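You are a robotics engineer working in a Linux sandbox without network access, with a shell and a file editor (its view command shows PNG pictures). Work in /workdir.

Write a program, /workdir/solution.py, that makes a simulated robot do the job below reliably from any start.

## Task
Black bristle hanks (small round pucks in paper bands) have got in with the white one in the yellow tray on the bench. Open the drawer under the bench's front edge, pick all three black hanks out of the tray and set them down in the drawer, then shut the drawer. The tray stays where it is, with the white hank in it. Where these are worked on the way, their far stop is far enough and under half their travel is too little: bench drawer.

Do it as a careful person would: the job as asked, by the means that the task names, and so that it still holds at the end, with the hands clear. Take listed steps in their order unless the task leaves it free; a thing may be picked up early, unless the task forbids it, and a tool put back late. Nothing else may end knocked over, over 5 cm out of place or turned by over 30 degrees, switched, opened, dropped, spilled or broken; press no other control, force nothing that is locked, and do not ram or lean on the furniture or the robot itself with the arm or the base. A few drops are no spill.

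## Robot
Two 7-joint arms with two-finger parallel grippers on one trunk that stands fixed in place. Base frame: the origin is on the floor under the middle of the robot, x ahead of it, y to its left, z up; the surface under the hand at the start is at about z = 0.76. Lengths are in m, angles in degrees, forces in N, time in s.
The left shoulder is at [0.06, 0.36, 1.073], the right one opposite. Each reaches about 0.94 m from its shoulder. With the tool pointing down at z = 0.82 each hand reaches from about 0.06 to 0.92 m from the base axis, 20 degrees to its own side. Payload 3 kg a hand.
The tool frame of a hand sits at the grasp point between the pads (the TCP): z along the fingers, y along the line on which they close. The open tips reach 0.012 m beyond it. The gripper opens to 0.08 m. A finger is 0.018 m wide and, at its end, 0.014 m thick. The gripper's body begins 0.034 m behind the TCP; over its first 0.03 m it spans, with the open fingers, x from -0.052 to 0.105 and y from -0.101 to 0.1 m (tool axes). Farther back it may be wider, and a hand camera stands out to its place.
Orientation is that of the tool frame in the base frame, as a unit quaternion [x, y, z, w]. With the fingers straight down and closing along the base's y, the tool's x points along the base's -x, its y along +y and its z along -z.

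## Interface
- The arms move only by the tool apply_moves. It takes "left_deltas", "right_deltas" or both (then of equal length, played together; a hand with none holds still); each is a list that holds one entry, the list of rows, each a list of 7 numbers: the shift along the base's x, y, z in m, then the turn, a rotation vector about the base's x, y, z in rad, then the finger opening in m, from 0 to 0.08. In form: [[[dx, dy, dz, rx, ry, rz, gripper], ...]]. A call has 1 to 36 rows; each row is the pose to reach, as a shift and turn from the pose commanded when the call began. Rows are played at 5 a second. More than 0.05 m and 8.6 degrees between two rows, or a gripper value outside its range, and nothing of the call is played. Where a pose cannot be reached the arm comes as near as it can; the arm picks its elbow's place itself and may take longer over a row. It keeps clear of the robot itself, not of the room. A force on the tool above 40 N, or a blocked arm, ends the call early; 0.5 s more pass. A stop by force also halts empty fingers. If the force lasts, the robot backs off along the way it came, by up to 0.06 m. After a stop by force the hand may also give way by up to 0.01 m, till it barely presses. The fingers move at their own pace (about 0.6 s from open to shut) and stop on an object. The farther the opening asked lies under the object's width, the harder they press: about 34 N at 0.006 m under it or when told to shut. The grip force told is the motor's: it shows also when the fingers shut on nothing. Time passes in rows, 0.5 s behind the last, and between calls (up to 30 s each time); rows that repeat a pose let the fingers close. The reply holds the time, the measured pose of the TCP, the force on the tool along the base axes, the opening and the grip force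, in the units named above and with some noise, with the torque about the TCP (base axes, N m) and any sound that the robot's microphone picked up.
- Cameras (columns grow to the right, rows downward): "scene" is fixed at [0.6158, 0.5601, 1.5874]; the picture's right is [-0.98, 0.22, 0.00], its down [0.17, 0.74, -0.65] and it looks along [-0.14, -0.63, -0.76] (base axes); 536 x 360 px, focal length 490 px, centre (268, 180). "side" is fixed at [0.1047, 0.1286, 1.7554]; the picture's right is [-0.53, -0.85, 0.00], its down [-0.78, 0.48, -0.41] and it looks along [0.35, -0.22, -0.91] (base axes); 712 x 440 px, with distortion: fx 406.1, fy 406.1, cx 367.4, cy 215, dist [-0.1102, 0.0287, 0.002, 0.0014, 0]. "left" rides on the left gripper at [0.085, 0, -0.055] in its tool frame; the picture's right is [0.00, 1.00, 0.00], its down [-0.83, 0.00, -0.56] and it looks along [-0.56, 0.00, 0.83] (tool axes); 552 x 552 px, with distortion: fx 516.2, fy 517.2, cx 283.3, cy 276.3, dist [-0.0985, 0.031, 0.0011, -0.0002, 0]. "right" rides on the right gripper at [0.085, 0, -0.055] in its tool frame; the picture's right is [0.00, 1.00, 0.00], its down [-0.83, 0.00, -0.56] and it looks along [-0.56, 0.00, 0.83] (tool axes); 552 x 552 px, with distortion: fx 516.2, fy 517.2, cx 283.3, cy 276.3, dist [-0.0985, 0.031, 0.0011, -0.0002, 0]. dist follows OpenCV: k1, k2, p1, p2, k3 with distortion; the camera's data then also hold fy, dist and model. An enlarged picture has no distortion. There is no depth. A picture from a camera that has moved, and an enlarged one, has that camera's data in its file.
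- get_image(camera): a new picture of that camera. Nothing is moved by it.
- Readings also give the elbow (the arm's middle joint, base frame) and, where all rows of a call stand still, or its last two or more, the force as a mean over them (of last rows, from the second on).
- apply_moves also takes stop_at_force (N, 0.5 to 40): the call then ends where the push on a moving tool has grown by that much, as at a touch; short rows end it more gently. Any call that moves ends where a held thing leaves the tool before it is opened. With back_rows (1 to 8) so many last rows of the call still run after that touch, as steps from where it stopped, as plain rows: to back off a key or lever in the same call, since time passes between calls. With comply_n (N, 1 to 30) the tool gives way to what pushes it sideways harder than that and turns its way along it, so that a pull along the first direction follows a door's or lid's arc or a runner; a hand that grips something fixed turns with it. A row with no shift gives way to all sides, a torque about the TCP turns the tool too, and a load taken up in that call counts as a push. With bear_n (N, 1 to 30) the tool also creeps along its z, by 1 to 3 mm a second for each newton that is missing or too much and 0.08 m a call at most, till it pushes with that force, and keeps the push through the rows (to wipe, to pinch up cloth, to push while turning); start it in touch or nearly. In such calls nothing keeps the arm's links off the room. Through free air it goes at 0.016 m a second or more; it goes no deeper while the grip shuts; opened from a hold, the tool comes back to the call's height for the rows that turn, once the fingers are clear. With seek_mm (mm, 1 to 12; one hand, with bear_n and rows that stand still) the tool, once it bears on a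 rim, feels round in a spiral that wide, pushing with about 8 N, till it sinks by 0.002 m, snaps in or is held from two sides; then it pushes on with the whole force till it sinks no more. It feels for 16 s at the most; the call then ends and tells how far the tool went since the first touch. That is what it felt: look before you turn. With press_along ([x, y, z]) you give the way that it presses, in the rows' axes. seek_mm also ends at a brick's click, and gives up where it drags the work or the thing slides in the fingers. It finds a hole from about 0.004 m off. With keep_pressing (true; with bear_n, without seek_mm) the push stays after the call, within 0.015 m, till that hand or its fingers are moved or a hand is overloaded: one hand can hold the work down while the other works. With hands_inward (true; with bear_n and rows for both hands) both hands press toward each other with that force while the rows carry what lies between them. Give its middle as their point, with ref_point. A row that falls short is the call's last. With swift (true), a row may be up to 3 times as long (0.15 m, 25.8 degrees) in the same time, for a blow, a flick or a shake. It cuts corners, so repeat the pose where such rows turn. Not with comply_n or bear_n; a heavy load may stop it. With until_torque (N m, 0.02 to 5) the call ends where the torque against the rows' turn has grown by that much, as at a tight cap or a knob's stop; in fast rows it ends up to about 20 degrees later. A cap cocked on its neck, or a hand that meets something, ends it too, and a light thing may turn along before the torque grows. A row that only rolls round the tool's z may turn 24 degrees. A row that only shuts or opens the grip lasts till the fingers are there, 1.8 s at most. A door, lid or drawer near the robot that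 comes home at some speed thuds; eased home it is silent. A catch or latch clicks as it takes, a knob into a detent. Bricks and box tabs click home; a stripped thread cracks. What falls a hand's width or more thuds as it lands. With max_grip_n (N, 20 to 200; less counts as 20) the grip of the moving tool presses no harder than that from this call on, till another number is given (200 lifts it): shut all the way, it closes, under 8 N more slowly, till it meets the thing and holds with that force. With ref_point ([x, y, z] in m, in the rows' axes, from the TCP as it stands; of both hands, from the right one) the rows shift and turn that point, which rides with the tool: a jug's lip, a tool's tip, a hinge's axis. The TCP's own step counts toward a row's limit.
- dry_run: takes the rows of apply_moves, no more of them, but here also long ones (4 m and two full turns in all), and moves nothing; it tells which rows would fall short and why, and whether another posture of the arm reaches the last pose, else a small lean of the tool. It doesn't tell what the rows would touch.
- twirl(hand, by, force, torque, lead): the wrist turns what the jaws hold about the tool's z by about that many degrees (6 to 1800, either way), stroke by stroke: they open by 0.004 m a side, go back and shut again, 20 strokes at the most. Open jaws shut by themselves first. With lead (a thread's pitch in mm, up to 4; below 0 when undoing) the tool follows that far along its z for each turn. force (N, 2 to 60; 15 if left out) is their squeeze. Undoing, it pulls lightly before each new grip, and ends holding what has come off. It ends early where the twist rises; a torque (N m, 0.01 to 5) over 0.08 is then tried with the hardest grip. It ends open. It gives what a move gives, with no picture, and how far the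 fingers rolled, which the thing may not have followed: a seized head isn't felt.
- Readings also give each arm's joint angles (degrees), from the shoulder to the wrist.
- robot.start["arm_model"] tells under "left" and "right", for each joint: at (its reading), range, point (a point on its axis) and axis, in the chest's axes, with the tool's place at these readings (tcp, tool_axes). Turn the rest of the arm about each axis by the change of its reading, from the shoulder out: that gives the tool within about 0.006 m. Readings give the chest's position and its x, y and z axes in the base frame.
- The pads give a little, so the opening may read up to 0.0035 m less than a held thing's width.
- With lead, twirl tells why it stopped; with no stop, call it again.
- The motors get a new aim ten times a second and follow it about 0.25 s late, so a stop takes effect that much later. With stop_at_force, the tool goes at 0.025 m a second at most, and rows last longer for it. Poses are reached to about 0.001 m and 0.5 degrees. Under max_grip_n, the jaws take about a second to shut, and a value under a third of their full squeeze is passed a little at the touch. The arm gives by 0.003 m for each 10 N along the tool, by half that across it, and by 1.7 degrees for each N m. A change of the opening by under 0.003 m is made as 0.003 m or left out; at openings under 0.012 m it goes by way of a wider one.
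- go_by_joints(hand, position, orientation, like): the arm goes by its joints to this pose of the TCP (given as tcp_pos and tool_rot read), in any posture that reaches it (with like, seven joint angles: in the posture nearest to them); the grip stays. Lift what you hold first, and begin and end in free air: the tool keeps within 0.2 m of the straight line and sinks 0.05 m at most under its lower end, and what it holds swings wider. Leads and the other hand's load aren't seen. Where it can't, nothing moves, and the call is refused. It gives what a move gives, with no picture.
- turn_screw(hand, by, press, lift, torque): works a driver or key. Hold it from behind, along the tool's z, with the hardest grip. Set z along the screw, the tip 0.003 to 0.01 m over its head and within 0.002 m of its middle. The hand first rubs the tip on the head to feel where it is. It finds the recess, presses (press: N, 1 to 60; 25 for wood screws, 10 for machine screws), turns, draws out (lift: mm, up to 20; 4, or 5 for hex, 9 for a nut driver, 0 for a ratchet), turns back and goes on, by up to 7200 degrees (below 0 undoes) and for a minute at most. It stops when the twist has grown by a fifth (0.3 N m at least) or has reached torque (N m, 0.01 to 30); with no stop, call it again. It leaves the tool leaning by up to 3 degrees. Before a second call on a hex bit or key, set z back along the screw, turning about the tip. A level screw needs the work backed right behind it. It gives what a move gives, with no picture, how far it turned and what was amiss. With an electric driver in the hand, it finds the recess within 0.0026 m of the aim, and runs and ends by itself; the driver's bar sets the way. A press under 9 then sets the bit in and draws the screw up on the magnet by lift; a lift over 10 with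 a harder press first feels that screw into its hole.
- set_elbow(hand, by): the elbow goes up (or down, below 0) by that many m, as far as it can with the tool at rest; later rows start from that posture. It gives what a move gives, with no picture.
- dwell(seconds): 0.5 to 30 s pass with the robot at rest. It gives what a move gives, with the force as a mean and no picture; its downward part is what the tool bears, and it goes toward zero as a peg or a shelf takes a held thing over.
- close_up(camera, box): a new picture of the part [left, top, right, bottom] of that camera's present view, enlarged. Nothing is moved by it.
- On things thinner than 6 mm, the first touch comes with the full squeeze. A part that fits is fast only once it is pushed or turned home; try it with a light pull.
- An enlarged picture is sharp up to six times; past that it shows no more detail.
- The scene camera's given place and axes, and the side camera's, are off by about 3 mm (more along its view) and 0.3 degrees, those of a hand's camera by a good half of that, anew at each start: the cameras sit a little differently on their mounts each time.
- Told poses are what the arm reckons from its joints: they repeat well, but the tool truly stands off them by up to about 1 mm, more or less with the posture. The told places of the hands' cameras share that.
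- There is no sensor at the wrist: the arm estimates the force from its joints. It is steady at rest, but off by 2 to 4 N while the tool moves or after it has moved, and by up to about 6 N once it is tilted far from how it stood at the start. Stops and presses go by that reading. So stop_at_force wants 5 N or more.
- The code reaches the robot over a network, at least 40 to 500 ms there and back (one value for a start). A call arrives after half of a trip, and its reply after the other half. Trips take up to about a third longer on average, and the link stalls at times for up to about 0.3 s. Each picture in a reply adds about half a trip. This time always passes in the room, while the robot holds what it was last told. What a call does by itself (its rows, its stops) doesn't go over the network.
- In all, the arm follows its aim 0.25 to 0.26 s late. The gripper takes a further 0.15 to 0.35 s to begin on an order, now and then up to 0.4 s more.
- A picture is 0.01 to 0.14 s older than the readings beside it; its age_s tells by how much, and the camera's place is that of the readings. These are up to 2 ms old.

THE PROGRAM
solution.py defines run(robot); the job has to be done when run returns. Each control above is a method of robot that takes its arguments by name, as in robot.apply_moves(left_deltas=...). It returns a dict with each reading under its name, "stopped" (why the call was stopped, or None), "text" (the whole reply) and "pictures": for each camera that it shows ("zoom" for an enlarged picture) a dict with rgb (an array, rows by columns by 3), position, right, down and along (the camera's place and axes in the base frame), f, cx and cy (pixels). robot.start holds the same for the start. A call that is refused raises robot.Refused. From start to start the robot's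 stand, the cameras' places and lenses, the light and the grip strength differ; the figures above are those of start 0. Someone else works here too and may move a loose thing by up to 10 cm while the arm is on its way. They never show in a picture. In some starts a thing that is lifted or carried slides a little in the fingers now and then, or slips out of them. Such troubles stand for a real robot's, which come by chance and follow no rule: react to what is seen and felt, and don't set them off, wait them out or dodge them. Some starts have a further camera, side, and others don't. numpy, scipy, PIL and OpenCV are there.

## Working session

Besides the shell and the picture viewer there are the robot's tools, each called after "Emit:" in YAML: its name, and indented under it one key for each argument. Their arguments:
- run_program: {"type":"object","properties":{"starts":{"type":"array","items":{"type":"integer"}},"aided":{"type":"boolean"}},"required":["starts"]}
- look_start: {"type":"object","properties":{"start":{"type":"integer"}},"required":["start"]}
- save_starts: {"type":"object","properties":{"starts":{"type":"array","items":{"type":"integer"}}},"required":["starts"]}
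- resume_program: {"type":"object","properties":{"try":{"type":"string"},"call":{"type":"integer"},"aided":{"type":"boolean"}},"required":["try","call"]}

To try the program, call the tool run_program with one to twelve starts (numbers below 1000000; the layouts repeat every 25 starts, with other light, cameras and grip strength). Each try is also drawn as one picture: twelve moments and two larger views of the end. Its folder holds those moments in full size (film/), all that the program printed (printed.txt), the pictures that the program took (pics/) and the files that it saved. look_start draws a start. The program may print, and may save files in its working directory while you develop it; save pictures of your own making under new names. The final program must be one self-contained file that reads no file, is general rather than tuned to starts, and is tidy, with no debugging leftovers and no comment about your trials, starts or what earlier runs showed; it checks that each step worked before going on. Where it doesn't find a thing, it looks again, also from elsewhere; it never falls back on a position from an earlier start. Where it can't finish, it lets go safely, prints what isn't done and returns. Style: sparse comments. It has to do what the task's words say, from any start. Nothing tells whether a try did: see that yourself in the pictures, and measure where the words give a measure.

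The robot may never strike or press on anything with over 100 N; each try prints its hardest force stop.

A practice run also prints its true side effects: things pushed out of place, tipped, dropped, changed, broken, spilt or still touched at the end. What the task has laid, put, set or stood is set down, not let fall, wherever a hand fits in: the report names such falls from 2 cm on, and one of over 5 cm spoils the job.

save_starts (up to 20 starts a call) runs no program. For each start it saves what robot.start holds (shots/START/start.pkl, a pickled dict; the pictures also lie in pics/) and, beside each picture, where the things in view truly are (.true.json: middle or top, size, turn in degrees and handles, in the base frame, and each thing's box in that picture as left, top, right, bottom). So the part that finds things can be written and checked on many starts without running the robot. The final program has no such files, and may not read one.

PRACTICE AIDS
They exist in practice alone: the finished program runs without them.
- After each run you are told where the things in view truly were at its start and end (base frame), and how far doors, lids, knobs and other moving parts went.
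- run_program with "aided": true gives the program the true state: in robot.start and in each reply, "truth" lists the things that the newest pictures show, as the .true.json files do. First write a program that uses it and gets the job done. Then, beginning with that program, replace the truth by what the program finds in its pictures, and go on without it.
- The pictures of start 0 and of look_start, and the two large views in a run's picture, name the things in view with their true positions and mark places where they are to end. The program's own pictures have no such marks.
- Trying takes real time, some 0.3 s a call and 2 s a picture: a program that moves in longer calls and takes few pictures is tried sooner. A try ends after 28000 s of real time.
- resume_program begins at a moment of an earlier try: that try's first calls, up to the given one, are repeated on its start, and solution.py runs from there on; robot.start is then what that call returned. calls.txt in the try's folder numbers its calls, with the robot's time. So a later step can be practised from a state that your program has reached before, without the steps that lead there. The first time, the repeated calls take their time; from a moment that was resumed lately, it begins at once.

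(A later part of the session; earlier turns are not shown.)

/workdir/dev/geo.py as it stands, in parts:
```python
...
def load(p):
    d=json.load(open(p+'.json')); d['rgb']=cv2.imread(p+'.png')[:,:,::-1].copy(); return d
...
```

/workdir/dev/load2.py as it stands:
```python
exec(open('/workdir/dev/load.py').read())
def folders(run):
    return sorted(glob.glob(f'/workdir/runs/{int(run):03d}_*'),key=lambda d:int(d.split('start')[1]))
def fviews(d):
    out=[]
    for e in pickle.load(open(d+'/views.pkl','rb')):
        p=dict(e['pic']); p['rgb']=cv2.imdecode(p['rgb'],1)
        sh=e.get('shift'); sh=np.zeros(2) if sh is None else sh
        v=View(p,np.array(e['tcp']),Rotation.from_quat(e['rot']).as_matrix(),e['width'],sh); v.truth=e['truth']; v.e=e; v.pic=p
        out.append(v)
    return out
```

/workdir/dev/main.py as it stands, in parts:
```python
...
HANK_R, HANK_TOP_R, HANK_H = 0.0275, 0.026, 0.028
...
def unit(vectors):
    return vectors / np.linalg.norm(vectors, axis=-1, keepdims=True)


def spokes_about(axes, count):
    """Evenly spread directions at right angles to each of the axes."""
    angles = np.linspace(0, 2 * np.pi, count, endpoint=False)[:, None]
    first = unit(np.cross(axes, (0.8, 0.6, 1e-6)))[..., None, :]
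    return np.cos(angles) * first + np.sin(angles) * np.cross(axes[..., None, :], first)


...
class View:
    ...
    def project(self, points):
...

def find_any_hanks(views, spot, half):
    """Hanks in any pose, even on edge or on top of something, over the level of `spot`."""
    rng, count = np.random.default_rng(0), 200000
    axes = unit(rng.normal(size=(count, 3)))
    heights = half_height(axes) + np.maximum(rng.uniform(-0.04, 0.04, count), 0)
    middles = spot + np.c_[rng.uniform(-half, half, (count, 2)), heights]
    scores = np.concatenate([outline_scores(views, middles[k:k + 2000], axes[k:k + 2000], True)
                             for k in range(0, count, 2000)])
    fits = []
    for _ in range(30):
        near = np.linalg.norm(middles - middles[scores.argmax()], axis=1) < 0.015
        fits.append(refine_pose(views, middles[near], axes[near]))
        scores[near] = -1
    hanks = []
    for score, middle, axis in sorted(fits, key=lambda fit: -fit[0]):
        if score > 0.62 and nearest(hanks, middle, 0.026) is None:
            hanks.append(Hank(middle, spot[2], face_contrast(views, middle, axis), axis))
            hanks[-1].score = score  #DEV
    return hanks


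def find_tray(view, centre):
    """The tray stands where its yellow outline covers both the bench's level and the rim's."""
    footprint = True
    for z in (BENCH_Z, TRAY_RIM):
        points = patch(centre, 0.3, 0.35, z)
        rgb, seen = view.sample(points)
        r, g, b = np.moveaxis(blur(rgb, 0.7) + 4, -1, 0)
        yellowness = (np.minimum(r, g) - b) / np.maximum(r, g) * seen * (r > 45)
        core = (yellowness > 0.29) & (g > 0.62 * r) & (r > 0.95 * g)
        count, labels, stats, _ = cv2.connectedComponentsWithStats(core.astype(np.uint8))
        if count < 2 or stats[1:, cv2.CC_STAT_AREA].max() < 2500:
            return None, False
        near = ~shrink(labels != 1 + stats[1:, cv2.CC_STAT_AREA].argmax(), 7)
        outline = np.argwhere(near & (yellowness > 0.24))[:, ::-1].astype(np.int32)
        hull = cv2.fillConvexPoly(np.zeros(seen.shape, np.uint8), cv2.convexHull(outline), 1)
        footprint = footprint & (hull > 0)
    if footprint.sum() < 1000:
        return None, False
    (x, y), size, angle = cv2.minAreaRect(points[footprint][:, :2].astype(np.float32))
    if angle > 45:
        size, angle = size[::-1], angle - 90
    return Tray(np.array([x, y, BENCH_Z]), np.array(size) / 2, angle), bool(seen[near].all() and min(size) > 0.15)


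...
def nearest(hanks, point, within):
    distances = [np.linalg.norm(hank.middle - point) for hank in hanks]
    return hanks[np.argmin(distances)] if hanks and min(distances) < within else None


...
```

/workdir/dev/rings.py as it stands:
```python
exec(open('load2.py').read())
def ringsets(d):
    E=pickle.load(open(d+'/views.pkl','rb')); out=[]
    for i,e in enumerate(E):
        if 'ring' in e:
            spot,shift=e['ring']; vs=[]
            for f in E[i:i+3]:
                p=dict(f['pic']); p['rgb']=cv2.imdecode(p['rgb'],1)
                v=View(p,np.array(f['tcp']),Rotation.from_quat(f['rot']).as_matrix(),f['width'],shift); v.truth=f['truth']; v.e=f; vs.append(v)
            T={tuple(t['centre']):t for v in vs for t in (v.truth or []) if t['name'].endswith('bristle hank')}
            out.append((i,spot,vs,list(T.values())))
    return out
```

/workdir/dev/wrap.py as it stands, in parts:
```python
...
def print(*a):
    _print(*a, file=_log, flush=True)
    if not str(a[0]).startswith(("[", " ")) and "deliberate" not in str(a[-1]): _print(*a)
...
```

```bash
cd /workdir/dev; grep -B4 -A3 "^\[328\]" ../runs/016_start41/log.txt | cut -c1-175; echo; grep -B5 "touch at \[0.0001 0.0002 0.0159" ../runs/016_start45/log.txt | cut -c1-200; echo; grep -B2 " drop tilt_drawer" ../runs/016_start44/log.txt | cut -c1-200;  echo; grep -h "comply_n" ../runs/01[3-6]*/log.txt | cut -d' ' -f9-18 | awk '{print $4,$5,$6,$7}' | tr '\n' ';' | cut -c1-1500
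```

```text
[324] t=822.7 r n=26 {} p=[0.4075, -0.0709, 0.8898] F=[-0.3, -1.1, 0.5] w=0.0281 g=0.1 q=[25, 2, 21, 152, -111, 38, 58] 
[325] t=825.3 r n=9 {} p=[0.4074, -0.0712, 0.7293] F=[1.2, -1.6, 0.4] w=0.0281 g=0.1 q=[28, 33, 19, 142, -128, 56, 76] 
[326] t=827.4 r n=5 {'stop_at_force': 12} p=[0.4086, -0.0713, 0.6994] F=[0.6, -1.6, -0.1] w=0.0281 g=0.0 q=[28, 39, 18, 139, -130, 58, 78] 
[327] t=829.5 r n=4 {'stop_at_force': 10} p=[0.4303, -0.0708, 0.6813] F=[0.4, -1.2, -1.2] w=0.0281 g=0.0 q=[27, 43, 16, 135, -133, 57, 77] 
[328] t=830.7 r n=3 {'max_grip_n': 20, 'comply_n': 6} p=[0.431, -0.0708, 0.6821] F=[0.7, -1.0, -0.5] w=0.0098 g=19.4 q=[28, 43, 16, 135, -132, 57, 77] STOP stopped in row 1 (r
[329] t=836.1 r n=7 {'stop_at_force': 25} p=[0.5409, -0.0703, 0.681] F=[-4.3, -2.4, 0.5] w=0.0098 g=20.2 q=[22, 47, 12, 120, -136, 47, 69] 
[330] t=842.3 r n=27 {'stop_at_force': 10} p=[0.5523, -0.0702, 0.6812] F=[-8.5, -3.3, -0.5] w=0.0098 g=19.7 q=[22, 48, 12, 118, -136, 46, 68]  heard: thud
[331] t=844.9 r n=3 {} p=[0.5523, -0.0702, 0.6812] F=[0.2, -1.8, -0.7] w=0.0278 g=0.1 q=[22, 48, 12, 118, -136, 46, 68] 

[107] t=239.0 r n=8 {} p=[0.6929, 0.063, 0.8677] F=[1.5, -0.7, -2.6] w=0.056 g=19.9 q=[26, 61, 5, 51, 13, 76, 60] 
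[108] t=244.0 r n=22 {} p=[0.4398, 0.0411, 0.8686] F=[0.9, -0.3, -0.3] w=0.056 g=20.0 q=[51, 20, -12, 142, -34, -16, 27] 
[109] t=246.6 r n=10 {} p=[0.4402, 0.0416, 0.7393] F=[-0.1, 0.4, -0.6] w=0.056 g=19.8 q=[59, 44, -19, 133, -25, -32, 25] 
[110] t=249.2 r n=5 {'stop_at_force': 10} p=[0.4399, 0.0415, 0.7014] F=[0.3, -1.4, 0.0] w=0.056 g=19.7 q=[44, 49, 1, 131, -3, -33, -1] 
[111] t=250.3 r n=24 {'stop_at_force': 6} p=[0.4399, 0.0415, 0.7003] F=[0.7, -0.2, -1.7] w=0.056 g=19.7 q=[44, 49, 1, 131, -3, -33, -1] 
   touch at [0.0001 0.0002 0.0159]

[87] t=201.3 r n=13 {} p=[0.4584, -0.0743, 0.8732] F=[0.8, 1.2, -3.1] w=0.0544 g=32.9 q=[39, 55, 4, 73, -17, 126, -10] 
[88] t=203.0 r n=3 {} p=[0.4586, -0.0744, 0.8731] F=[1.1, 1.5, -2.7] w=0.0662 g=0.0 q=[39, 55, 4, 73, -17, 126, -10]  heard: thud
 drop tilt_drawer
--
[107] t=250.5 r n=18 {} p=[0.4317, -0.1319, 0.8753] F=[-0.1, -0.7, -1.3] w=0.0533 g=33.4 q=[64, 25, -24, 119, -11, 79, -24] 
[108] t=252.2 r n=3 {} p=[0.4318, -0.1318, 0.8752] F=[0.0, -0.5, -0.7] w=0.0662 g=0.1 q=[64, 25, -24, 119, -11, 79, -24]  heard: thud
 drop tilt_drawer

F=[-4.9, 0.6, 0.0] w=0.0099;F=[-4.7, 0.2, 0.8] w=0.0099;F=[-2.4, 0.9, 1.9] w=0.0099;F=[-1.7, 1.3, 0.8] w=0.0099;F=[0.8, -0.7, 0.3] w=0.0099;F=[2.2, 0.5, 0.2] w=0.0099;F=[-3.6, -0.2, -0.2] w=0.0099;F=[1.6, -0.7, 0.4] w=0.0099;F=[1.6, -0.1, -0.2] w=0.0099;F=[2.7, -1.6, 3.3] w=0.0097;F=[3.8, -1.5, -0.1] w=0.0097;F=[-0.5, -2.2, 3.8] w=0.0098;F=[0.7, -1.3, 3.4] w=0.0098;F=[-0.9, -2.2, 3.6] w=0.0098;F=[0.7, -1.0, -0.5] w=0.0098;F=[5.3, -0.4, 0.3] w=0.01;F=[2.5, 0.0, 0.1] w=0.01;F=[-1.1, 0.6, 1.5] w=0.0099;F=[-0.5, 0.5, 2.7] w=0.0099;F=[0.6, -1.1, 0.6] w=0.0097;F=[1.4, 0.3, 1.5] w=0.0101;F=[0.3, 0.6, 0.1] w=0.0099;F=[-2.0, 1.9, 0.5] w=0.0099;F=[-3.0, -1.4, 1.9] w=0.0099;F=[-1.5, -2.0, 0.4] w=0.0099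;
```

```bash
cd /workdir/dev; python3 - <<'EOF'
import pickle
s=pickle.load(open('/workdir/shots/0/start.pkl','rb')); print(s['arm_model']['right']['range'])
EOF
grep -h "max_grip_n': 35" ../runs/016_start45/log.txt | grep -o "w=.* q" | tr '\n' ' '; grep -h "max_grip_n': 35" ../runs/01[036]*/log.txt | grep -o "g=[0-9]*" | sort | uniq -c | tr '\n' ' '
cat > t7.py <<'EOF'
exec(open('rings.py').read())
import time,multiprocessing as mp
if len(sys.argv)>2: exec(open(sys.argv[2]).read())
def job(d):
    out=[]; prev=[]
    for i,spot,vs,T in ringsets(d):
        key=[tuple(np.round(t['centre'],2)) for t in T if t['name'][0]=='b' and t['name'][1]=='l']+[tuple(np.round(spot,1))]
        if sorted(key) in prev: continue
        prev.append(sorted(key))
        t0=time.time(); H=find_any_hanks(vs,spot,0.15); dt=time.time()-t0
        for t in T:
            c=np.array(t['centre'])
            if np.abs(c-spot)[:2].max()<0.13 and -0.01<c[2]-spot[2]<0.07:
                h=nearest(H,c,0.012); odd=5<t['tilt']<175 or (c[2]-spot[2])>0.025
                out.append(('odd' if odd else 'flat',t['name'][:5],d[-7:],i,np.round(c-spot,3),t['tilt'],None if h is None else (round(h.score,2),round(float(h.contrast),2),np.round((h.middle-c)*1000,1),round(np.degrees(np.arccos(h.axis[2])))),getattr(h,'info',0)))
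        for h in H:
            if not any(np.linalg.norm(h.middle-t['centre'])<0.012 for t in T): out.append(('false','',d[-7:],i,np.round(h.middle,3),np.round(h.axis,2),(round(h.score,2),round(float(h.contrast),2)),getattr(h,'info',0)))
    return out
with mp.Pool(2) as p: R=sum(p.map(job,sum((folders(r) for r in sys.argv[1].split(',')),[]),1),[])
for r in R:
    if r[0]=='odd': print(*r)
for name in ('black','brist'):
    F=[r for r in R if r[0]=='flat' and r[1]==name]; ok=[r[6] for r in F if r[6]]
    print(name,'flat',len(F),'found',len(ok),'score',np.percentile([o[0] for o in ok],(0,10,50)),'contrast',np.percentile([o[1] for o in ok],(0,50,100)),'maxerr',np.abs([o[2] for o in ok]).max(0),'tilt',max(o[3] for o in ok))
    print('  missed',[(r[2][-2:],r[3],r[4].tolist()) for r in F if not r[6]][:8])
F=sorted((r for r in R if r[0]=='false'),key=lambda r:-r[6][0]); print('false',len(F))
for r in F[:6]: print(*r)
EOF
cat > alt.py <<'EOF'
def outline_scores(views, middles, axes, blurred):
    spokes, total = spokes_about(axes, 24), 0
    for view in views:
        sight = view.eye - middles
        face = HANK_H / 2 * axes * np.sign((axes * sight).sum(-1, keepdims=True))
        flank = HANK_R * unit(np.cross(axes, sight))[:, None]
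        seam = middles[:, None] + face[:, None] * np.linspace(-0.6, 0.6, 4)[:, None]
        curves = ((middles + face)[:, None] + HANK_TOP_R * spokes, (middles - 0.8 * face)[:, None] + HANK_R * spokes, seam - flank, seam + flank)
        pixels = [view.project(curve).astype(np.float32) for curve in curves]
        course = unit(np.hstack([np.gradient(p, axis=1) for p in pixels]) + 1e-6) @ (1j, 1)
        edges = cv2.remap(view.edges[blurred], np.hstack(pixels), None, cv2.INTER_LINEAR) @ (1, -1j)
        fit = -(edges * course ** 2).real
        shown = np.ones(fit.shape); shown[:, 24:48] = (spokes * sight[:, None]).sum(-1) > HANK_R
        along = (course * course[:, -1:].conj()).real ** 2
        total += np.minimum(*((fit * w * shown).sum(1) / (w * shown).sum(1) for w in (along, 1 - along)))
    return total / len(views)
import inspect as _i
src=open('main.py').read(); a=src.index('def find_any_hanks'); exec(src[a:src.index('def find_tray')].replace('score > 0.62','score > 0.35'))
EOF
time python3 t7.py 16 alt.py
```

```text
[[-164.0, 164.0], [-99.0, 99.0], [-164.0, 164.0], [6.0, 174.0], [-164.0, 164.0], [-33.0, 179.0], [-209.0, 119.0]]
w=0.0545 g=19.8 q w=0.0541 g=20.0 q w=0.0545 g=20.3 q w=0.056 g=19.8 q w=0.0543 g=19.7 q w=0.0541 g=20.0 q w=0.0543 g=19.5 q       5 g=19       7 g=20       1 g=21       5 g=22       1 g=26       2 g=27       7 g=30       3 g=31       8 g=32      12 g=33      14 g=34       8 g=35       1 g=37       2 g=38 odd black start41 14 [-0.06  -0.023  0.031] 90 (np.float64(0.83), -0.89, array([-0.1, -0.3,  3.3]), 89) 0
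odd black start41 20 [-0.06  -0.022  0.031] 90 (np.float64(0.83), -0.89, array([-0.2, -0.1,  3.3]), 88) 0
odd black start41 20 [ 0.025 -0.003  0.031] 40 (np.float64(0.87), -0.8, array([ 0.3, -1. ,  1. ]), 43) 0
odd black start41 55 [-0.058 -0.022  0.031] 90 (np.float64(0.83), -0.91, array([-0.6,  0.3,  2.5]), 87) 0
odd black start41 55 [ 0.025 -0.004  0.031] 39 (np.float64(0.87), -0.78, array([-0. , -0.5, -0.4]), 36) 0
odd black start41 70 [-0.059 -0.02   0.031] 90 (np.float64(0.84), -0.84, array([-0.3,  0.2,  3.4]), 88) 0
odd black start41 70 [ 0.024 -0.004  0.031] 38 (np.float64(0.88), -0.75, array([-0.2, -0.2, -0.3]), 35) 0
odd black start41 99 [-0.057 -0.021  0.03 ] 90 (np.float64(0.81), -1.02, array([1.4, 0.9, 0.9]), 86) 0
odd black start42 14 [ 0.011 -0.041  0.031] 90 (np.float64(0.79), -1.04, array([-2.4,  1.8,  3.7]), 88) 0
odd black start42 35 [ 0.013 -0.038  0.031] 90 (np.float64(0.75), -1.1, array([-1.8,  2.3,  1.9]), 89) 0
odd black start43 26 [-0.092 -0.053  0.031] 90 (np.float64(0.82), -1.27, array([2.1, 0.5, 3.1]), 87) 0
odd black start43 32 [ 0.058 -0.053  0.031] 90 (np.float64(0.72), -0.33, array([0.4, 0.6, 2.8]), 88) 0
odd black start43 110 [ 0.058 -0.053  0.031] 90 (np.float64(0.73), -0.31, array([0.5, 1.1, 3.4]), 87) 0
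odd black start44 14 [0.037 0.048 0.027] 90 (np.float64(0.78), -1.08, array([-0.4,  0.9,  2.7]), 89) 0
odd black start44 29 [-0.058  0.032  0.027] 90 (np.float64(0.72), -0.8, array([ 0.1, -0.1,  2.2]), 88) 0
odd black start45 26 [-0.069  0.033  0.031] 90 (np.float64(0.84), -0.92, array([1.5, 0.9, 3.6]), 88) 0
odd black start45 38 [0.081 0.033 0.031] 90 (np.float64(0.84), -1.59, array([-1.8, -0.1,  3.4]), 88) 0
odd black start45 56 [0.081 0.033 0.031] 90 (np.float64(0.84), -1.6, array([-1. , -0.1,  2.2]), 88) 0
odd black start51 21 [-0.043  0.009  0.031] 90 (np.float64(0.84), -1.07, array([0.7, 1.5, 3. ]), 89) 0
black flat 45 found 45 score [0.66  0.724 0.9  ] contrast [-1.15 -0.71 -0.44] maxerr [2.6 3.5 3.4] tilt 6
  missed []
brist flat 21 found 21 score [0.73 0.75 0.92] contrast [0.13 0.26 0.52] maxerr [1.5 1.5 3.9] tilt 3
  missed []
false 6
false  start42 14 [ 0.85  -0.05   0.812] [0.65 0.2  0.73] (np.float64(0.4), -0.54) 0
false  start42 26 [0.505 0.081 0.692] [-0.6  -0.61  0.52] (np.float64(0.37), 0.33) 0
false  start42 35 [ 0.854 -0.052  0.812] [0.62 0.24 0.75] (np.float64(0.37), -0.57) 0
false  start45 50 [0.458 0.129 0.694] [-0.31 -0.77  0.55] (np.float64(0.37), 0.2) 0
false  start43 110 [ 0.707 -0.015  0.812] [-0.25 -0.61  0.75] (np.float64(0.36), -0.95) 0
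false  start45 64 [0.456 0.128 0.693] [-0.52 -0.74  0.43] (np.float64(0.35), 0.17) 0
real	2m18.669s
user	4m17.565s
sys	0m1.454s
```

```bash
cd /workdir/dev; ls; cat build.sh; wc -l main.py; sed -n 1,420p main.py
```

```text
alt.py
build.sh
ev.py
ex1.py
ex2.py
exp2.py
exp3.py
exp_drop.py
fitdev.py
geo.py
lg.sh
lib.py
load.py
load2.py
m.png
m2.png
main.py
main_v1.py
main_v2.py
main_v3.py
mont.py
part_head.py
part_vision.py
rings.py
sheet.py
sheet_left_0.png
sheet_scene_0.png
sheet_scene_12.png
sheet_side_0.png
st.py
t.py
t.txt
t1.py
t2.py
t3.py
t4.py
t5.py
t6.py
t7.py
t_hank.py
t_place.py
t_plan.py
wrap.py
#!/bin/bash
cd /workdir
if [ "$1" = final ]; then grep -v '#DEV$' dev/main.py > solution.py; else cat dev/main.py dev/wrap.py > solution.py; fi
python3 -m py_compile solution.py && wc -l solution.py
1080 main.py
"""Open the bench drawer, move the black hanks from the yellow tray into it, and shut it."""
from contextlib import suppress
from dataclasses import dataclass, field, replace
from functools import cached_property

import cv2
import numpy as np
from scipy.spatial.transform import Rotation

WANTED = 3
BENCH_Z = 0.76
TRAVEL_Z = BENCH_Z + 0.13
HANK_R, HANK_TOP_R, HANK_H = 0.0275, 0.026, 0.028
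TRAY_FLOOR, TRAY_RIM, TRAY_WALL = BENCH_Z + 0.004, BENCH_Z + 0.045, 0.003

# The drawer's build, measured from the middle of its handle bar.
PANEL_OUTSIDE, BOX_INSIDE, BOX_HALF_WIDTH = 0.033, 0.064, 0.196
PANEL_TOP, BOX_TOP, BOX_FLOOR, BENCH_TOP = 0.049, 0.043, -0.032, 0.08
HALF_OUT, FULL_OUT = 0.13, 0.248

ARM_REACH, WRIST_BACK, WRIST_OUT = 0.719, 0.207, 0.088
ELBOW_UP = [30, 15, 5, 115, 5, 70, 30]
PAD_MIDDLE, FINGER_TIP, MAX_TILT = 0.003, 0.012, 32
CAMERA_AT, CAMERA_ALONG = np.array([0.085, 0.0, -0.055]), np.array([-0.56, 0.0, 0.83])
WIDE, RELEASE_GAP, HANK_GAP, BAR_GAP = 0.08, 0.07, 0.066, 0.028
UP = np.array([0.0, 0.0, 1.0])
POINTING_DOWN = np.diag([-1.0, 1.0, -1.0])


class Trouble(Exception):
    """A step did not work."""


class Slip(Trouble):
    """The carried hank has left the fingers."""


# ---------------------------------------------------------------- geometry

def attitude(yaw, tilt=0.0, lean=0.0):
    """Tool axes: fingers down, leant about the tool's x, tilted camera-down, then yawed."""
    angles = np.stack(np.broadcast_arrays(yaw, np.negative(tilt), lean), -1)
    return Rotation.from_euler("ZYX", angles, degrees=True).as_matrix() @ POINTING_DOWN


def heading(yaw):
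    return Rotation.from_euler("z", yaw, degrees=True).as_matrix()


def gap(a, b):
    return float(np.linalg.norm(np.subtract(a[:2], b[:2])))


def unit(vectors):
    return vectors / np.linalg.norm(vectors, axis=-1, keepdims=True)


def spokes_about(axes, count):
    """Evenly spread directions at right angles to each of the axes."""
    angles = np.linspace(0, 2 * np.pi, count, endpoint=False)[:, None]
    first = unit(np.cross(axes, (0.8, 0.6, 1e-6)))[..., None, :]
    return np.cos(angles) * first + np.sin(angles) * np.cross(axes[..., None, :], first)


def half_height(axes):
    """How far a hank with this axis reaches below and above its middle."""
    return HANK_H / 2 * np.abs(axes[..., 2]) + HANK_TOP_R * np.hypot(axes[..., 0], axes[..., 1])


def lattice(xs, ys, zs):
    return np.array([(x, y, z) for x in xs for y in ys for z in zs], float)


def finger_points(opening, side):
    """Points on one finger, in the tool frame."""
    back = np.arange(-0.012, 0.035, 0.003)
    thick = np.interp(back, [-0.012, 0.006, 0.022], [0.0155, 0.017, 0.027])
    wide = np.interp(back, [0.006, 0.022], [0.009, 0.0105])
    return np.vstack([lattice((-w, w), (side * opening / 2, side * (opening / 2 + t)), (-b,))
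                      for b, t, w in zip(back, thick, wide)])


def hand_points(opening):
    """Points on the fingers, body, camera and wrist, in the tool frame."""
    across = np.arange(-0.021, 0.022, 0.006)
    camera = ((0.04, 0.083), (0.06, 0.075), (0.072, 0.066), (0.082, 0.056), (0.093, 0.049), (0.11, 0.06), (0.108, 0.078))
    return np.vstack([finger_points(opening, -1), finger_points(opening, 1),
                      lattice((-0.02, 0.02), np.arange(-0.102, 0.103, 0.006), (-0.034,)),
                      lattice((-0.02, -0.007, 0.007, 0.02), (-0.102, 0.102), (-0.034, -0.06, -0.09)),
                      lattice((-0.053,), across, (-0.044, -0.065, -0.085)),
                      lattice((-0.045, 0.045), (-0.09, -0.045, 0, 0.045, 0.09), (-0.108,)),
                      *(lattice((x,), across, (-back,)) for x, back in camera)])


@dataclass
class Block:
    """An upright obstacle: a rectangle, grown by a radius, that reaches up to `top`."""
    centre: np.ndarray
    top: float
    half: tuple = (0.0, 0.0)
    yaw: float = 0.0
    radius: float = 0.0

    def distance(self, points):
        c, s = heading(self.yaw)[:2, 0].tolist()
        x, y = points[..., 0] - float(self.centre[0]), points[..., 1] - float(self.centre[1])
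        u, v = np.abs(c * x + s * y) - float(self.half[0]), np.abs(c * y - s * x) - float(self.half[1])
        return beyond(beyond(u, v) - self.radius, points[..., 2] - float(self.top))


def beyond(a, b):
    """Signed distance to the corner region where both a and b are negative."""
    return np.hypot(np.maximum(a, 0), np.maximum(b, 0)) + np.minimum(np.maximum(a, b), 0)


def clearance(shape, tcps, rots, blocks):
    """The least distance between a shape on the tool and the blocks, for each of several poses."""
    points = (tcps[:, None] + shape @ rots.transpose(0, 2, 1)).astype(np.float32)
    return np.min([block.distance(points).min(1) for block in blocks], 0)


@dataclass(eq=False)
class Hank:
    """`floor` is the level under it; `contrast` is its face's brightness against the surroundings."""
    middle: np.ndarray
    floor: float
    contrast: float
    axis: np.ndarray = field(default_factory=UP.copy)

    @property
    def black(self):
        return self.contrast < -0.08

    @property
    def peak(self):
        return self.middle[2] + half_height(self.axis)

    @property
    def flat(self):
        return self.peak < self.floor + HANK_H + 0.001

    def settle(self, floor):
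        """Take up a small error in height or slant by resting the hank on this floor."""
        self.floor = floor
        if self.axis[2] > 0.99:
            self.axis = UP
        if self.middle[2] < floor + half_height(self.axis) + 0.01:
            self.middle[2] = floor + half_height(self.axis)

    def block(self):
        x, y, z = self.axis
        half = (HANK_H / 2 * np.hypot(x, y), HANK_R * (1 - z))
        return Block(self.middle, self.peak, half, np.degrees(np.arctan2(y, x)), HANK_R * z)


@dataclass
class Tray:
    centre: np.ndarray
    half: np.ndarray
    yaw: float

    def holds(self, point):
        return bool(np.all(np.abs((point - self.centre) @ heading(self.yaw))[:2] < self.half))

    def blocks(self):
        (x, y), axes, thin = self.half, heading(self.yaw), TRAY_WALL / 2
        return [Block(self.centre + side * axes @ offset, TRAY_RIM, half, self.yaw) for side in (-1, 1)
                for offset, half in (((x - thin, 0, 0), (thin, y)), ((0, y - thin, 0), (x, thin)))]


@dataclass
class Drawer:
    home: np.ndarray
    yaw: float
    edge: float
    out: float = 0.0

    def at(self, x=0.0, y=0.0, z=0.0):
        """A point given from the bar's middle, with x into the bench."""
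        return self.home + heading(self.yaw) @ (x - self.out, y, z)

    @property
    def floor(self):
        return self.home[2] + BOX_FLOOR

    @property
    def bare(self):
        """How far behind the bar the bench's edge lies."""
        return self.edge + self.out

    def holds(self, point):
        x, y, _ = (point - self.at()) @ heading(self.yaw)
        return BOX_INSIDE < x < self.bare + 0.05 and abs(y) < BOX_HALF_WIDTH

    def blocks(self):
        z = self.home[2]
        return [Block(self.at(self.bare + 0.3), BENCH_Z, (0.3, 0.6), self.yaw),
                Block(self.at(PANEL_OUTSIDE + 0.008), z + PANEL_TOP, (0.008, 0.23), self.yaw),
                Block(self.at(BOX_INSIDE - 0.01), z + BOX_TOP, (0.01, 0.21), self.yaw),
                *(Block(self.at(0.3, side * (BOX_HALF_WIDTH + 0.01)), z + BOX_TOP, (0.25, 0.01), self.yaw)
                  for side in (-1, 1))]


# ---------------------------------------------------------------- seeing

class View:
    """One picture of a hand's camera, with the fingers masked out."""

    def __init__(self, picture, tcp, rot, opening, shift):
        self.rgb = np.asarray(picture["rgb"], np.float32)
        self.eye = np.array(picture["position"], float) + rot[:, :2] @ shift
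        self.axes = np.array([picture[k] for k in ("right", "down", "along")], float)
        self.focal = np.array([picture["f"], picture.get("fy", picture["f"])], float)
        self.centre = np.array([picture["cx"], picture["cy"]], float)
        self.dist = np.array(picture.get("dist", np.zeros(5)), float)
        fingers = np.zeros(self.rgb.shape[:2], np.uint8)
        for side in (-1, 1):
            outline = self.project(tcp + finger_points(opening, side) @ rot.T)
            cv2.fillConvexPoly(fingers, cv2.convexHull(outline.astype(np.int32)), 1)
        self.clear = 1 - cv2.dilate(fingers, np.ones((45, 45), np.uint8))

    def project(self, points):
        local = (points - self.eye) @ self.axes.T
        depth = np.maximum(local[..., 2], 0.01)
        x, y = local[..., 0] / depth, local[..., 1] / depth
        k1, k2, p1, p2, k3 = self.dist
        r2 = x * x + y * y
        gain = 1 + r2 * (k1 + r2 * (k2 + r2 * k3))
        u = x * gain + 2 * p1 * x * y + p2 * (r2 + 2 * x * x)
        v = y * gain + 2 * p2 * x * y + p1 * (r2 + 2 * y * y)
        return np.clip(np.stack([u, v], -1) * self.focal + self.centre, -9999, 9999)

    def sample(self, points):
        """Colours at a 2-D array of points in space, and which of them are in sight."""
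        pixels = self.project(points).astype(np.float32)
        colours = cv2.remap(self.rgb, pixels, None, cv2.INTER_LINEAR, borderMode=cv2.BORDER_REPLICATE)
        return colours, cv2.remap(self.clear, pixels, None, cv2.INTER_NEAREST) > 0

    @cached_property
    def edges(self):
        """The picture's edge field, sharp and blurred."""
        edges = edge_field(tones(self.rgb), self.clear)
        sharp = np.stack([edges.real, edges.imag], -1).astype(np.float32)
        return sharp, blur(sharp, 3.0)

    def at_height(self, point, z):
        """The point of the same line of sight at another height."""
        return self.eye + (point - self.eye) * (z - self.eye[2]) / (point[2] - self.eye[2])


def patch(centre, half_x, half_y, z, yaw=0.0):
    """A level grid of points 1 mm apart; rows run along its x, columns along its y."""
    x, y = np.meshgrid(np.arange(-half_x, half_x, 0.001), np.arange(-half_y, half_y, 0.001), indexing="ij")
    return np.stack([x, y, np.zeros_like(x)], -1) @ heading(yaw).T + (centre[0], centre[1], z)


def tones(rgb):
    """Brightness, redness and yellowness on a log scale; shade hardly changes the last two."""
    r, g, b = np.moveaxis(np.log(rgb + 12), -1, 0)
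    return np.stack([(r + g + b) / 3, 2 * (r - g), r + g - 2 * b], -1)


def blur(image, sigma):
    return cv2.GaussianBlur(image, (0, 0), sigma)


def shrink(mask, size):
    return cv2.erode(mask.astype(np.uint8), np.ones((size, size), np.uint8)) > 0


def robust_fit(terms, values, fit, scales):
    for scale in scales:
        weight = 1 / (1 + ((terms @ fit - values) / scale) ** 2)
        fit = np.linalg.lstsq(terms * weight[:, None], values * weight, rcond=None)[0]
    return fit


def edge_field(tone, seen):
    """The slope's direction, doubled, as a complex number whose size is near 1 on a clear edge."""
    down, right = (cv2.Sobel(blur(tone, 1.0), cv2.CV_32F, *order, scale=1 / 8) for order in ((0, 1), (1, 0)))
    edges = ((down + 1j * right) ** 2).sum(-1)
    return edges * shrink(seen, 5) / (np.abs(edges) + 0.025 ** 2)


def ring_scores(tone, seen):
    """How much of a hank-sized ring round each point runs along an edge."""
    edges = edge_field(tone, seen)
    x, y = np.mgrid[-32:33, -32:33]
    ring = np.exp(-0.5 * ((np.hypot(x, y) - 1000 * HANK_TOP_R) / 1.2) ** 2)
    ring = ring / ring.sum() * np.exp(2j * np.arctan2(y, x))
    return sum(cv2.filter2D(part(edges).astype(np.float32), -1, part(ring), borderType=cv2.BORDER_CONSTANT)
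               for part in (np.real, np.imag))


def ground_tone(rgb):
    return np.percentile(np.log(rgb.max(-1) + 12), 70)


def fit_flat_hank(view, top):
    """The hank whose plain, round, colourless top lies about `top`, if there is one."""
    spokes, radii = spokes_about(UP, 72), np.arange(0.004, 0.06, 0.00025)
    for _ in range(2):
        rgb, seen = view.sample(top + spokes[:, None] * radii[:, None])
        inner = seen & (radii < 0.018)
        if inner.sum() < 0.6 * len(spokes) * (radii < 0.018).sum():
            return None
        tone = cv2.GaussianBlur(tones(rgb), (5, 1), 1.2)
        face = np.median(tone[inner], 0)
        off = np.linalg.norm(tone - face, axis=-1)
        grain = np.percentile(off[inner], 80)
        outside = (off > max(0.17, 2 * grain)) & (radii > 0.019) & (radii < 0.04)
        first = outside.argmax(1)
        usable = outside.any(1) & seen[np.arange(len(spokes)), first + 4]
        if usable.sum() < 36:
            return None
        terms, reach = np.c_[spokes[usable, :2], np.ones(usable.sum())], radii[first[usable]]
        fit = robust_fit(terms, reach, (0, 0, np.median(reach)), (0.003, 0.002, 0.001, 0.0007, 0.0005))
        top = top + (fit[0], fit[1], 0)
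    on_circle = (np.abs(terms @ fit - reach) < 0.0012).sum()
    if on_circle < 36 or grain > 0.15 or abs(face[2]) > 0.55 or not 0.023 < fit[2] < 0.0266:
        return None
    return Hank(top - HANK_H / 2 * UP, top[2] - HANK_H, face[0] - ground_tone(rgb[seen & (radii > 0.031)]))


def find_flat_hanks(view, centre, half, floor):
    """Hanks that lie flat on a surface of the given height, within a square patch."""
    points = patch(centre, half, half, floor + HANK_H)
    rgb, seen = view.sample(points)
    score = ring_scores(tones(rgb), seen)
    peaks = np.argwhere((score > 0.25) & (score == cv2.dilate(score, np.ones((15, 15), np.uint8))))
    hanks = []
    for i, j in sorted(peaks, key=lambda p: -score[p[0], p[1]])[:30]:
        hank = fit_flat_hank(view, points[i, j])
        if hank and nearest(hanks, hank.middle, 0.03) is None:
            hanks.append(hank)
    return hanks


def outline_scores(views, middles, axes, blurred):
    """For hanks in each of these poses, how much of their visible rims runs along edges in the views."""
    spokes, total = spokes_about(axes, 24), 0
    for view in views:
        sight = view.eye - middles
        face = HANK_H / 2 * axes * np.sign((axes * sight).sum(-1, keepdims=True))
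        for end, shown in ((face, True), (-0.8 * face, (spokes * sight[:, None]).sum(-1) > HANK_R)):
            pixels = view.project((middles + end)[:, None] + HANK_TOP_R * spokes).astype(np.float32)
            course = (np.roll(pixels, 1, 1) - np.roll(pixels, -1, 1)) @ (1j, 1)
            edges = cv2.remap(view.edges[blurred], pixels, None, cv2.INTER_LINEAR) @ (1, -1j)
            total -= ((edges * course ** 2).real / (np.abs(course) ** 2 + 1e-6) * shown).sum(1)
    return total / (36 * len(views))


def refine_pose(views, middles, axes):
    """The best score, middle and axis that ever smaller random steps from these poses arrive at."""
    rng = np.random.default_rng(0)
    for step in (0.004, 0.003, 0.002, 0.0015, 0.001, 0.0007, 0.0004):
        best = np.argsort(-outline_scores(views, middles, axes, step >= 0.002))[:12].repeat(25)
        jitter = rng.normal(0, step, (2, len(best), 3))
        jitter[:, ::25] = 0
        middles, axes = middles[best] + jitter[0], unit(axes[best] + jitter[1] / HANK_R)
    scores = outline_scores(views, middles, axes, False)
    best = scores.argmax()
    return scores[best], middles[best], axes[best] * np.sign(axes[best, 2])


def face_contrast(views, middle, axis):
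    """Taken from the view that sees a face most squarely."""
    view = max(views, key=lambda v: abs(unit(v.eye - middle) @ axis))
    face = middle + HANK_H / 2 * axis * np.sign((view.eye - middle) @ axis)
    rgb, _ = view.sample(np.stack([face + 0.012 * spokes_about(axis, 36), middle + 0.05 * spokes_about(UP, 36)]))
    return np.median(tones(rgb[0])[:, 0]) - ground_tone(rgb[1])


def find_any_hanks(views, spot, half):
    """Hanks in any pose, even on edge or on top of something, over the level of `spot`."""
    rng, count = np.random.default_rng(0), 200000
    axes = unit(rng.normal(size=(count, 3)))
    heights = half_height(axes) + np.maximum(rng.uniform(-0.04, 0.04, count), 0)
    middles = spot + np.c_[rng.uniform(-half, half, (count, 2)), heights]
    scores = np.concatenate([outline_scores(views, middles[k:k + 2000], axes[k:k + 2000], True)
                             for k in range(0, count, 2000)])
    fits = []
    for _ in range(30):
        near = np.linalg.norm(middles - middles[scores.argmax()], axis=1) < 0.015
        fits.append(refine_pose(views, middles[near], axes[near]))
        scores[near] = -1
    hanks = []
    for score, middle, axis in sorted(fits, key=lambda fit: -fit[0]):
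        if score > 0.62 and nearest(hanks, middle, 0.026) is None:
            hanks.append(Hank(middle, spot[2], face_contrast(views, middle, axis), axis))
            hanks[-1].score = score  #DEV
    return hanks


def find_tray(view, centre):
    """The tray stands where its yellow outline covers both the bench's level and the rim's."""
    footprint = True
    for z in (BENCH_Z, TRAY_RIM):
        points = patch(centre, 0.3, 0.35, z)
        rgb, seen = view.sample(points)
        r, g, b = np.moveaxis(blur(rgb, 0.7) + 4, -1, 0)
        yellowness = (np.minimum(r, g) - b) / np.maximum(r, g) * seen * (r > 45)
        core = (yellowness > 0.29) & (g > 0.62 * r) & (r > 0.95 * g)
        count, labels, stats, _ = cv2.connectedComponentsWithStats(core.astype(np.uint8))
        if count < 2 or stats[1:, cv2.CC_STAT_AREA].max() < 2500:
            return None, False
        near = ~shrink(labels != 1 + stats[1:, cv2.CC_STAT_AREA].argmax(), 7)
        outline = np.argwhere(near & (yellowness > 0.24))[:, ::-1].astype(np.int32)
        hull = cv2.fillConvexPoly(np.zeros(seen.shape, np.uint8), cv2.convexHull(outline), 1)
        footprint = footprint & (hull > 0)
    if footprint.sum() < 1000:
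        return None, False
    (x, y), size, angle = cv2.minAreaRect(points[footprint][:, :2].astype(np.float32))
    if angle > 45:
        size, angle = size[::-1], angle - 90
    return Tray(np.array([x, y, BENCH_Z]), np.array(size) / 2, angle), bool(seen[near].all() and min(size) > 0.15)


def find_edge(view, centre, half):
    """The bench's front edge as a point and a yaw: the long straight step from dark to bright."""
```

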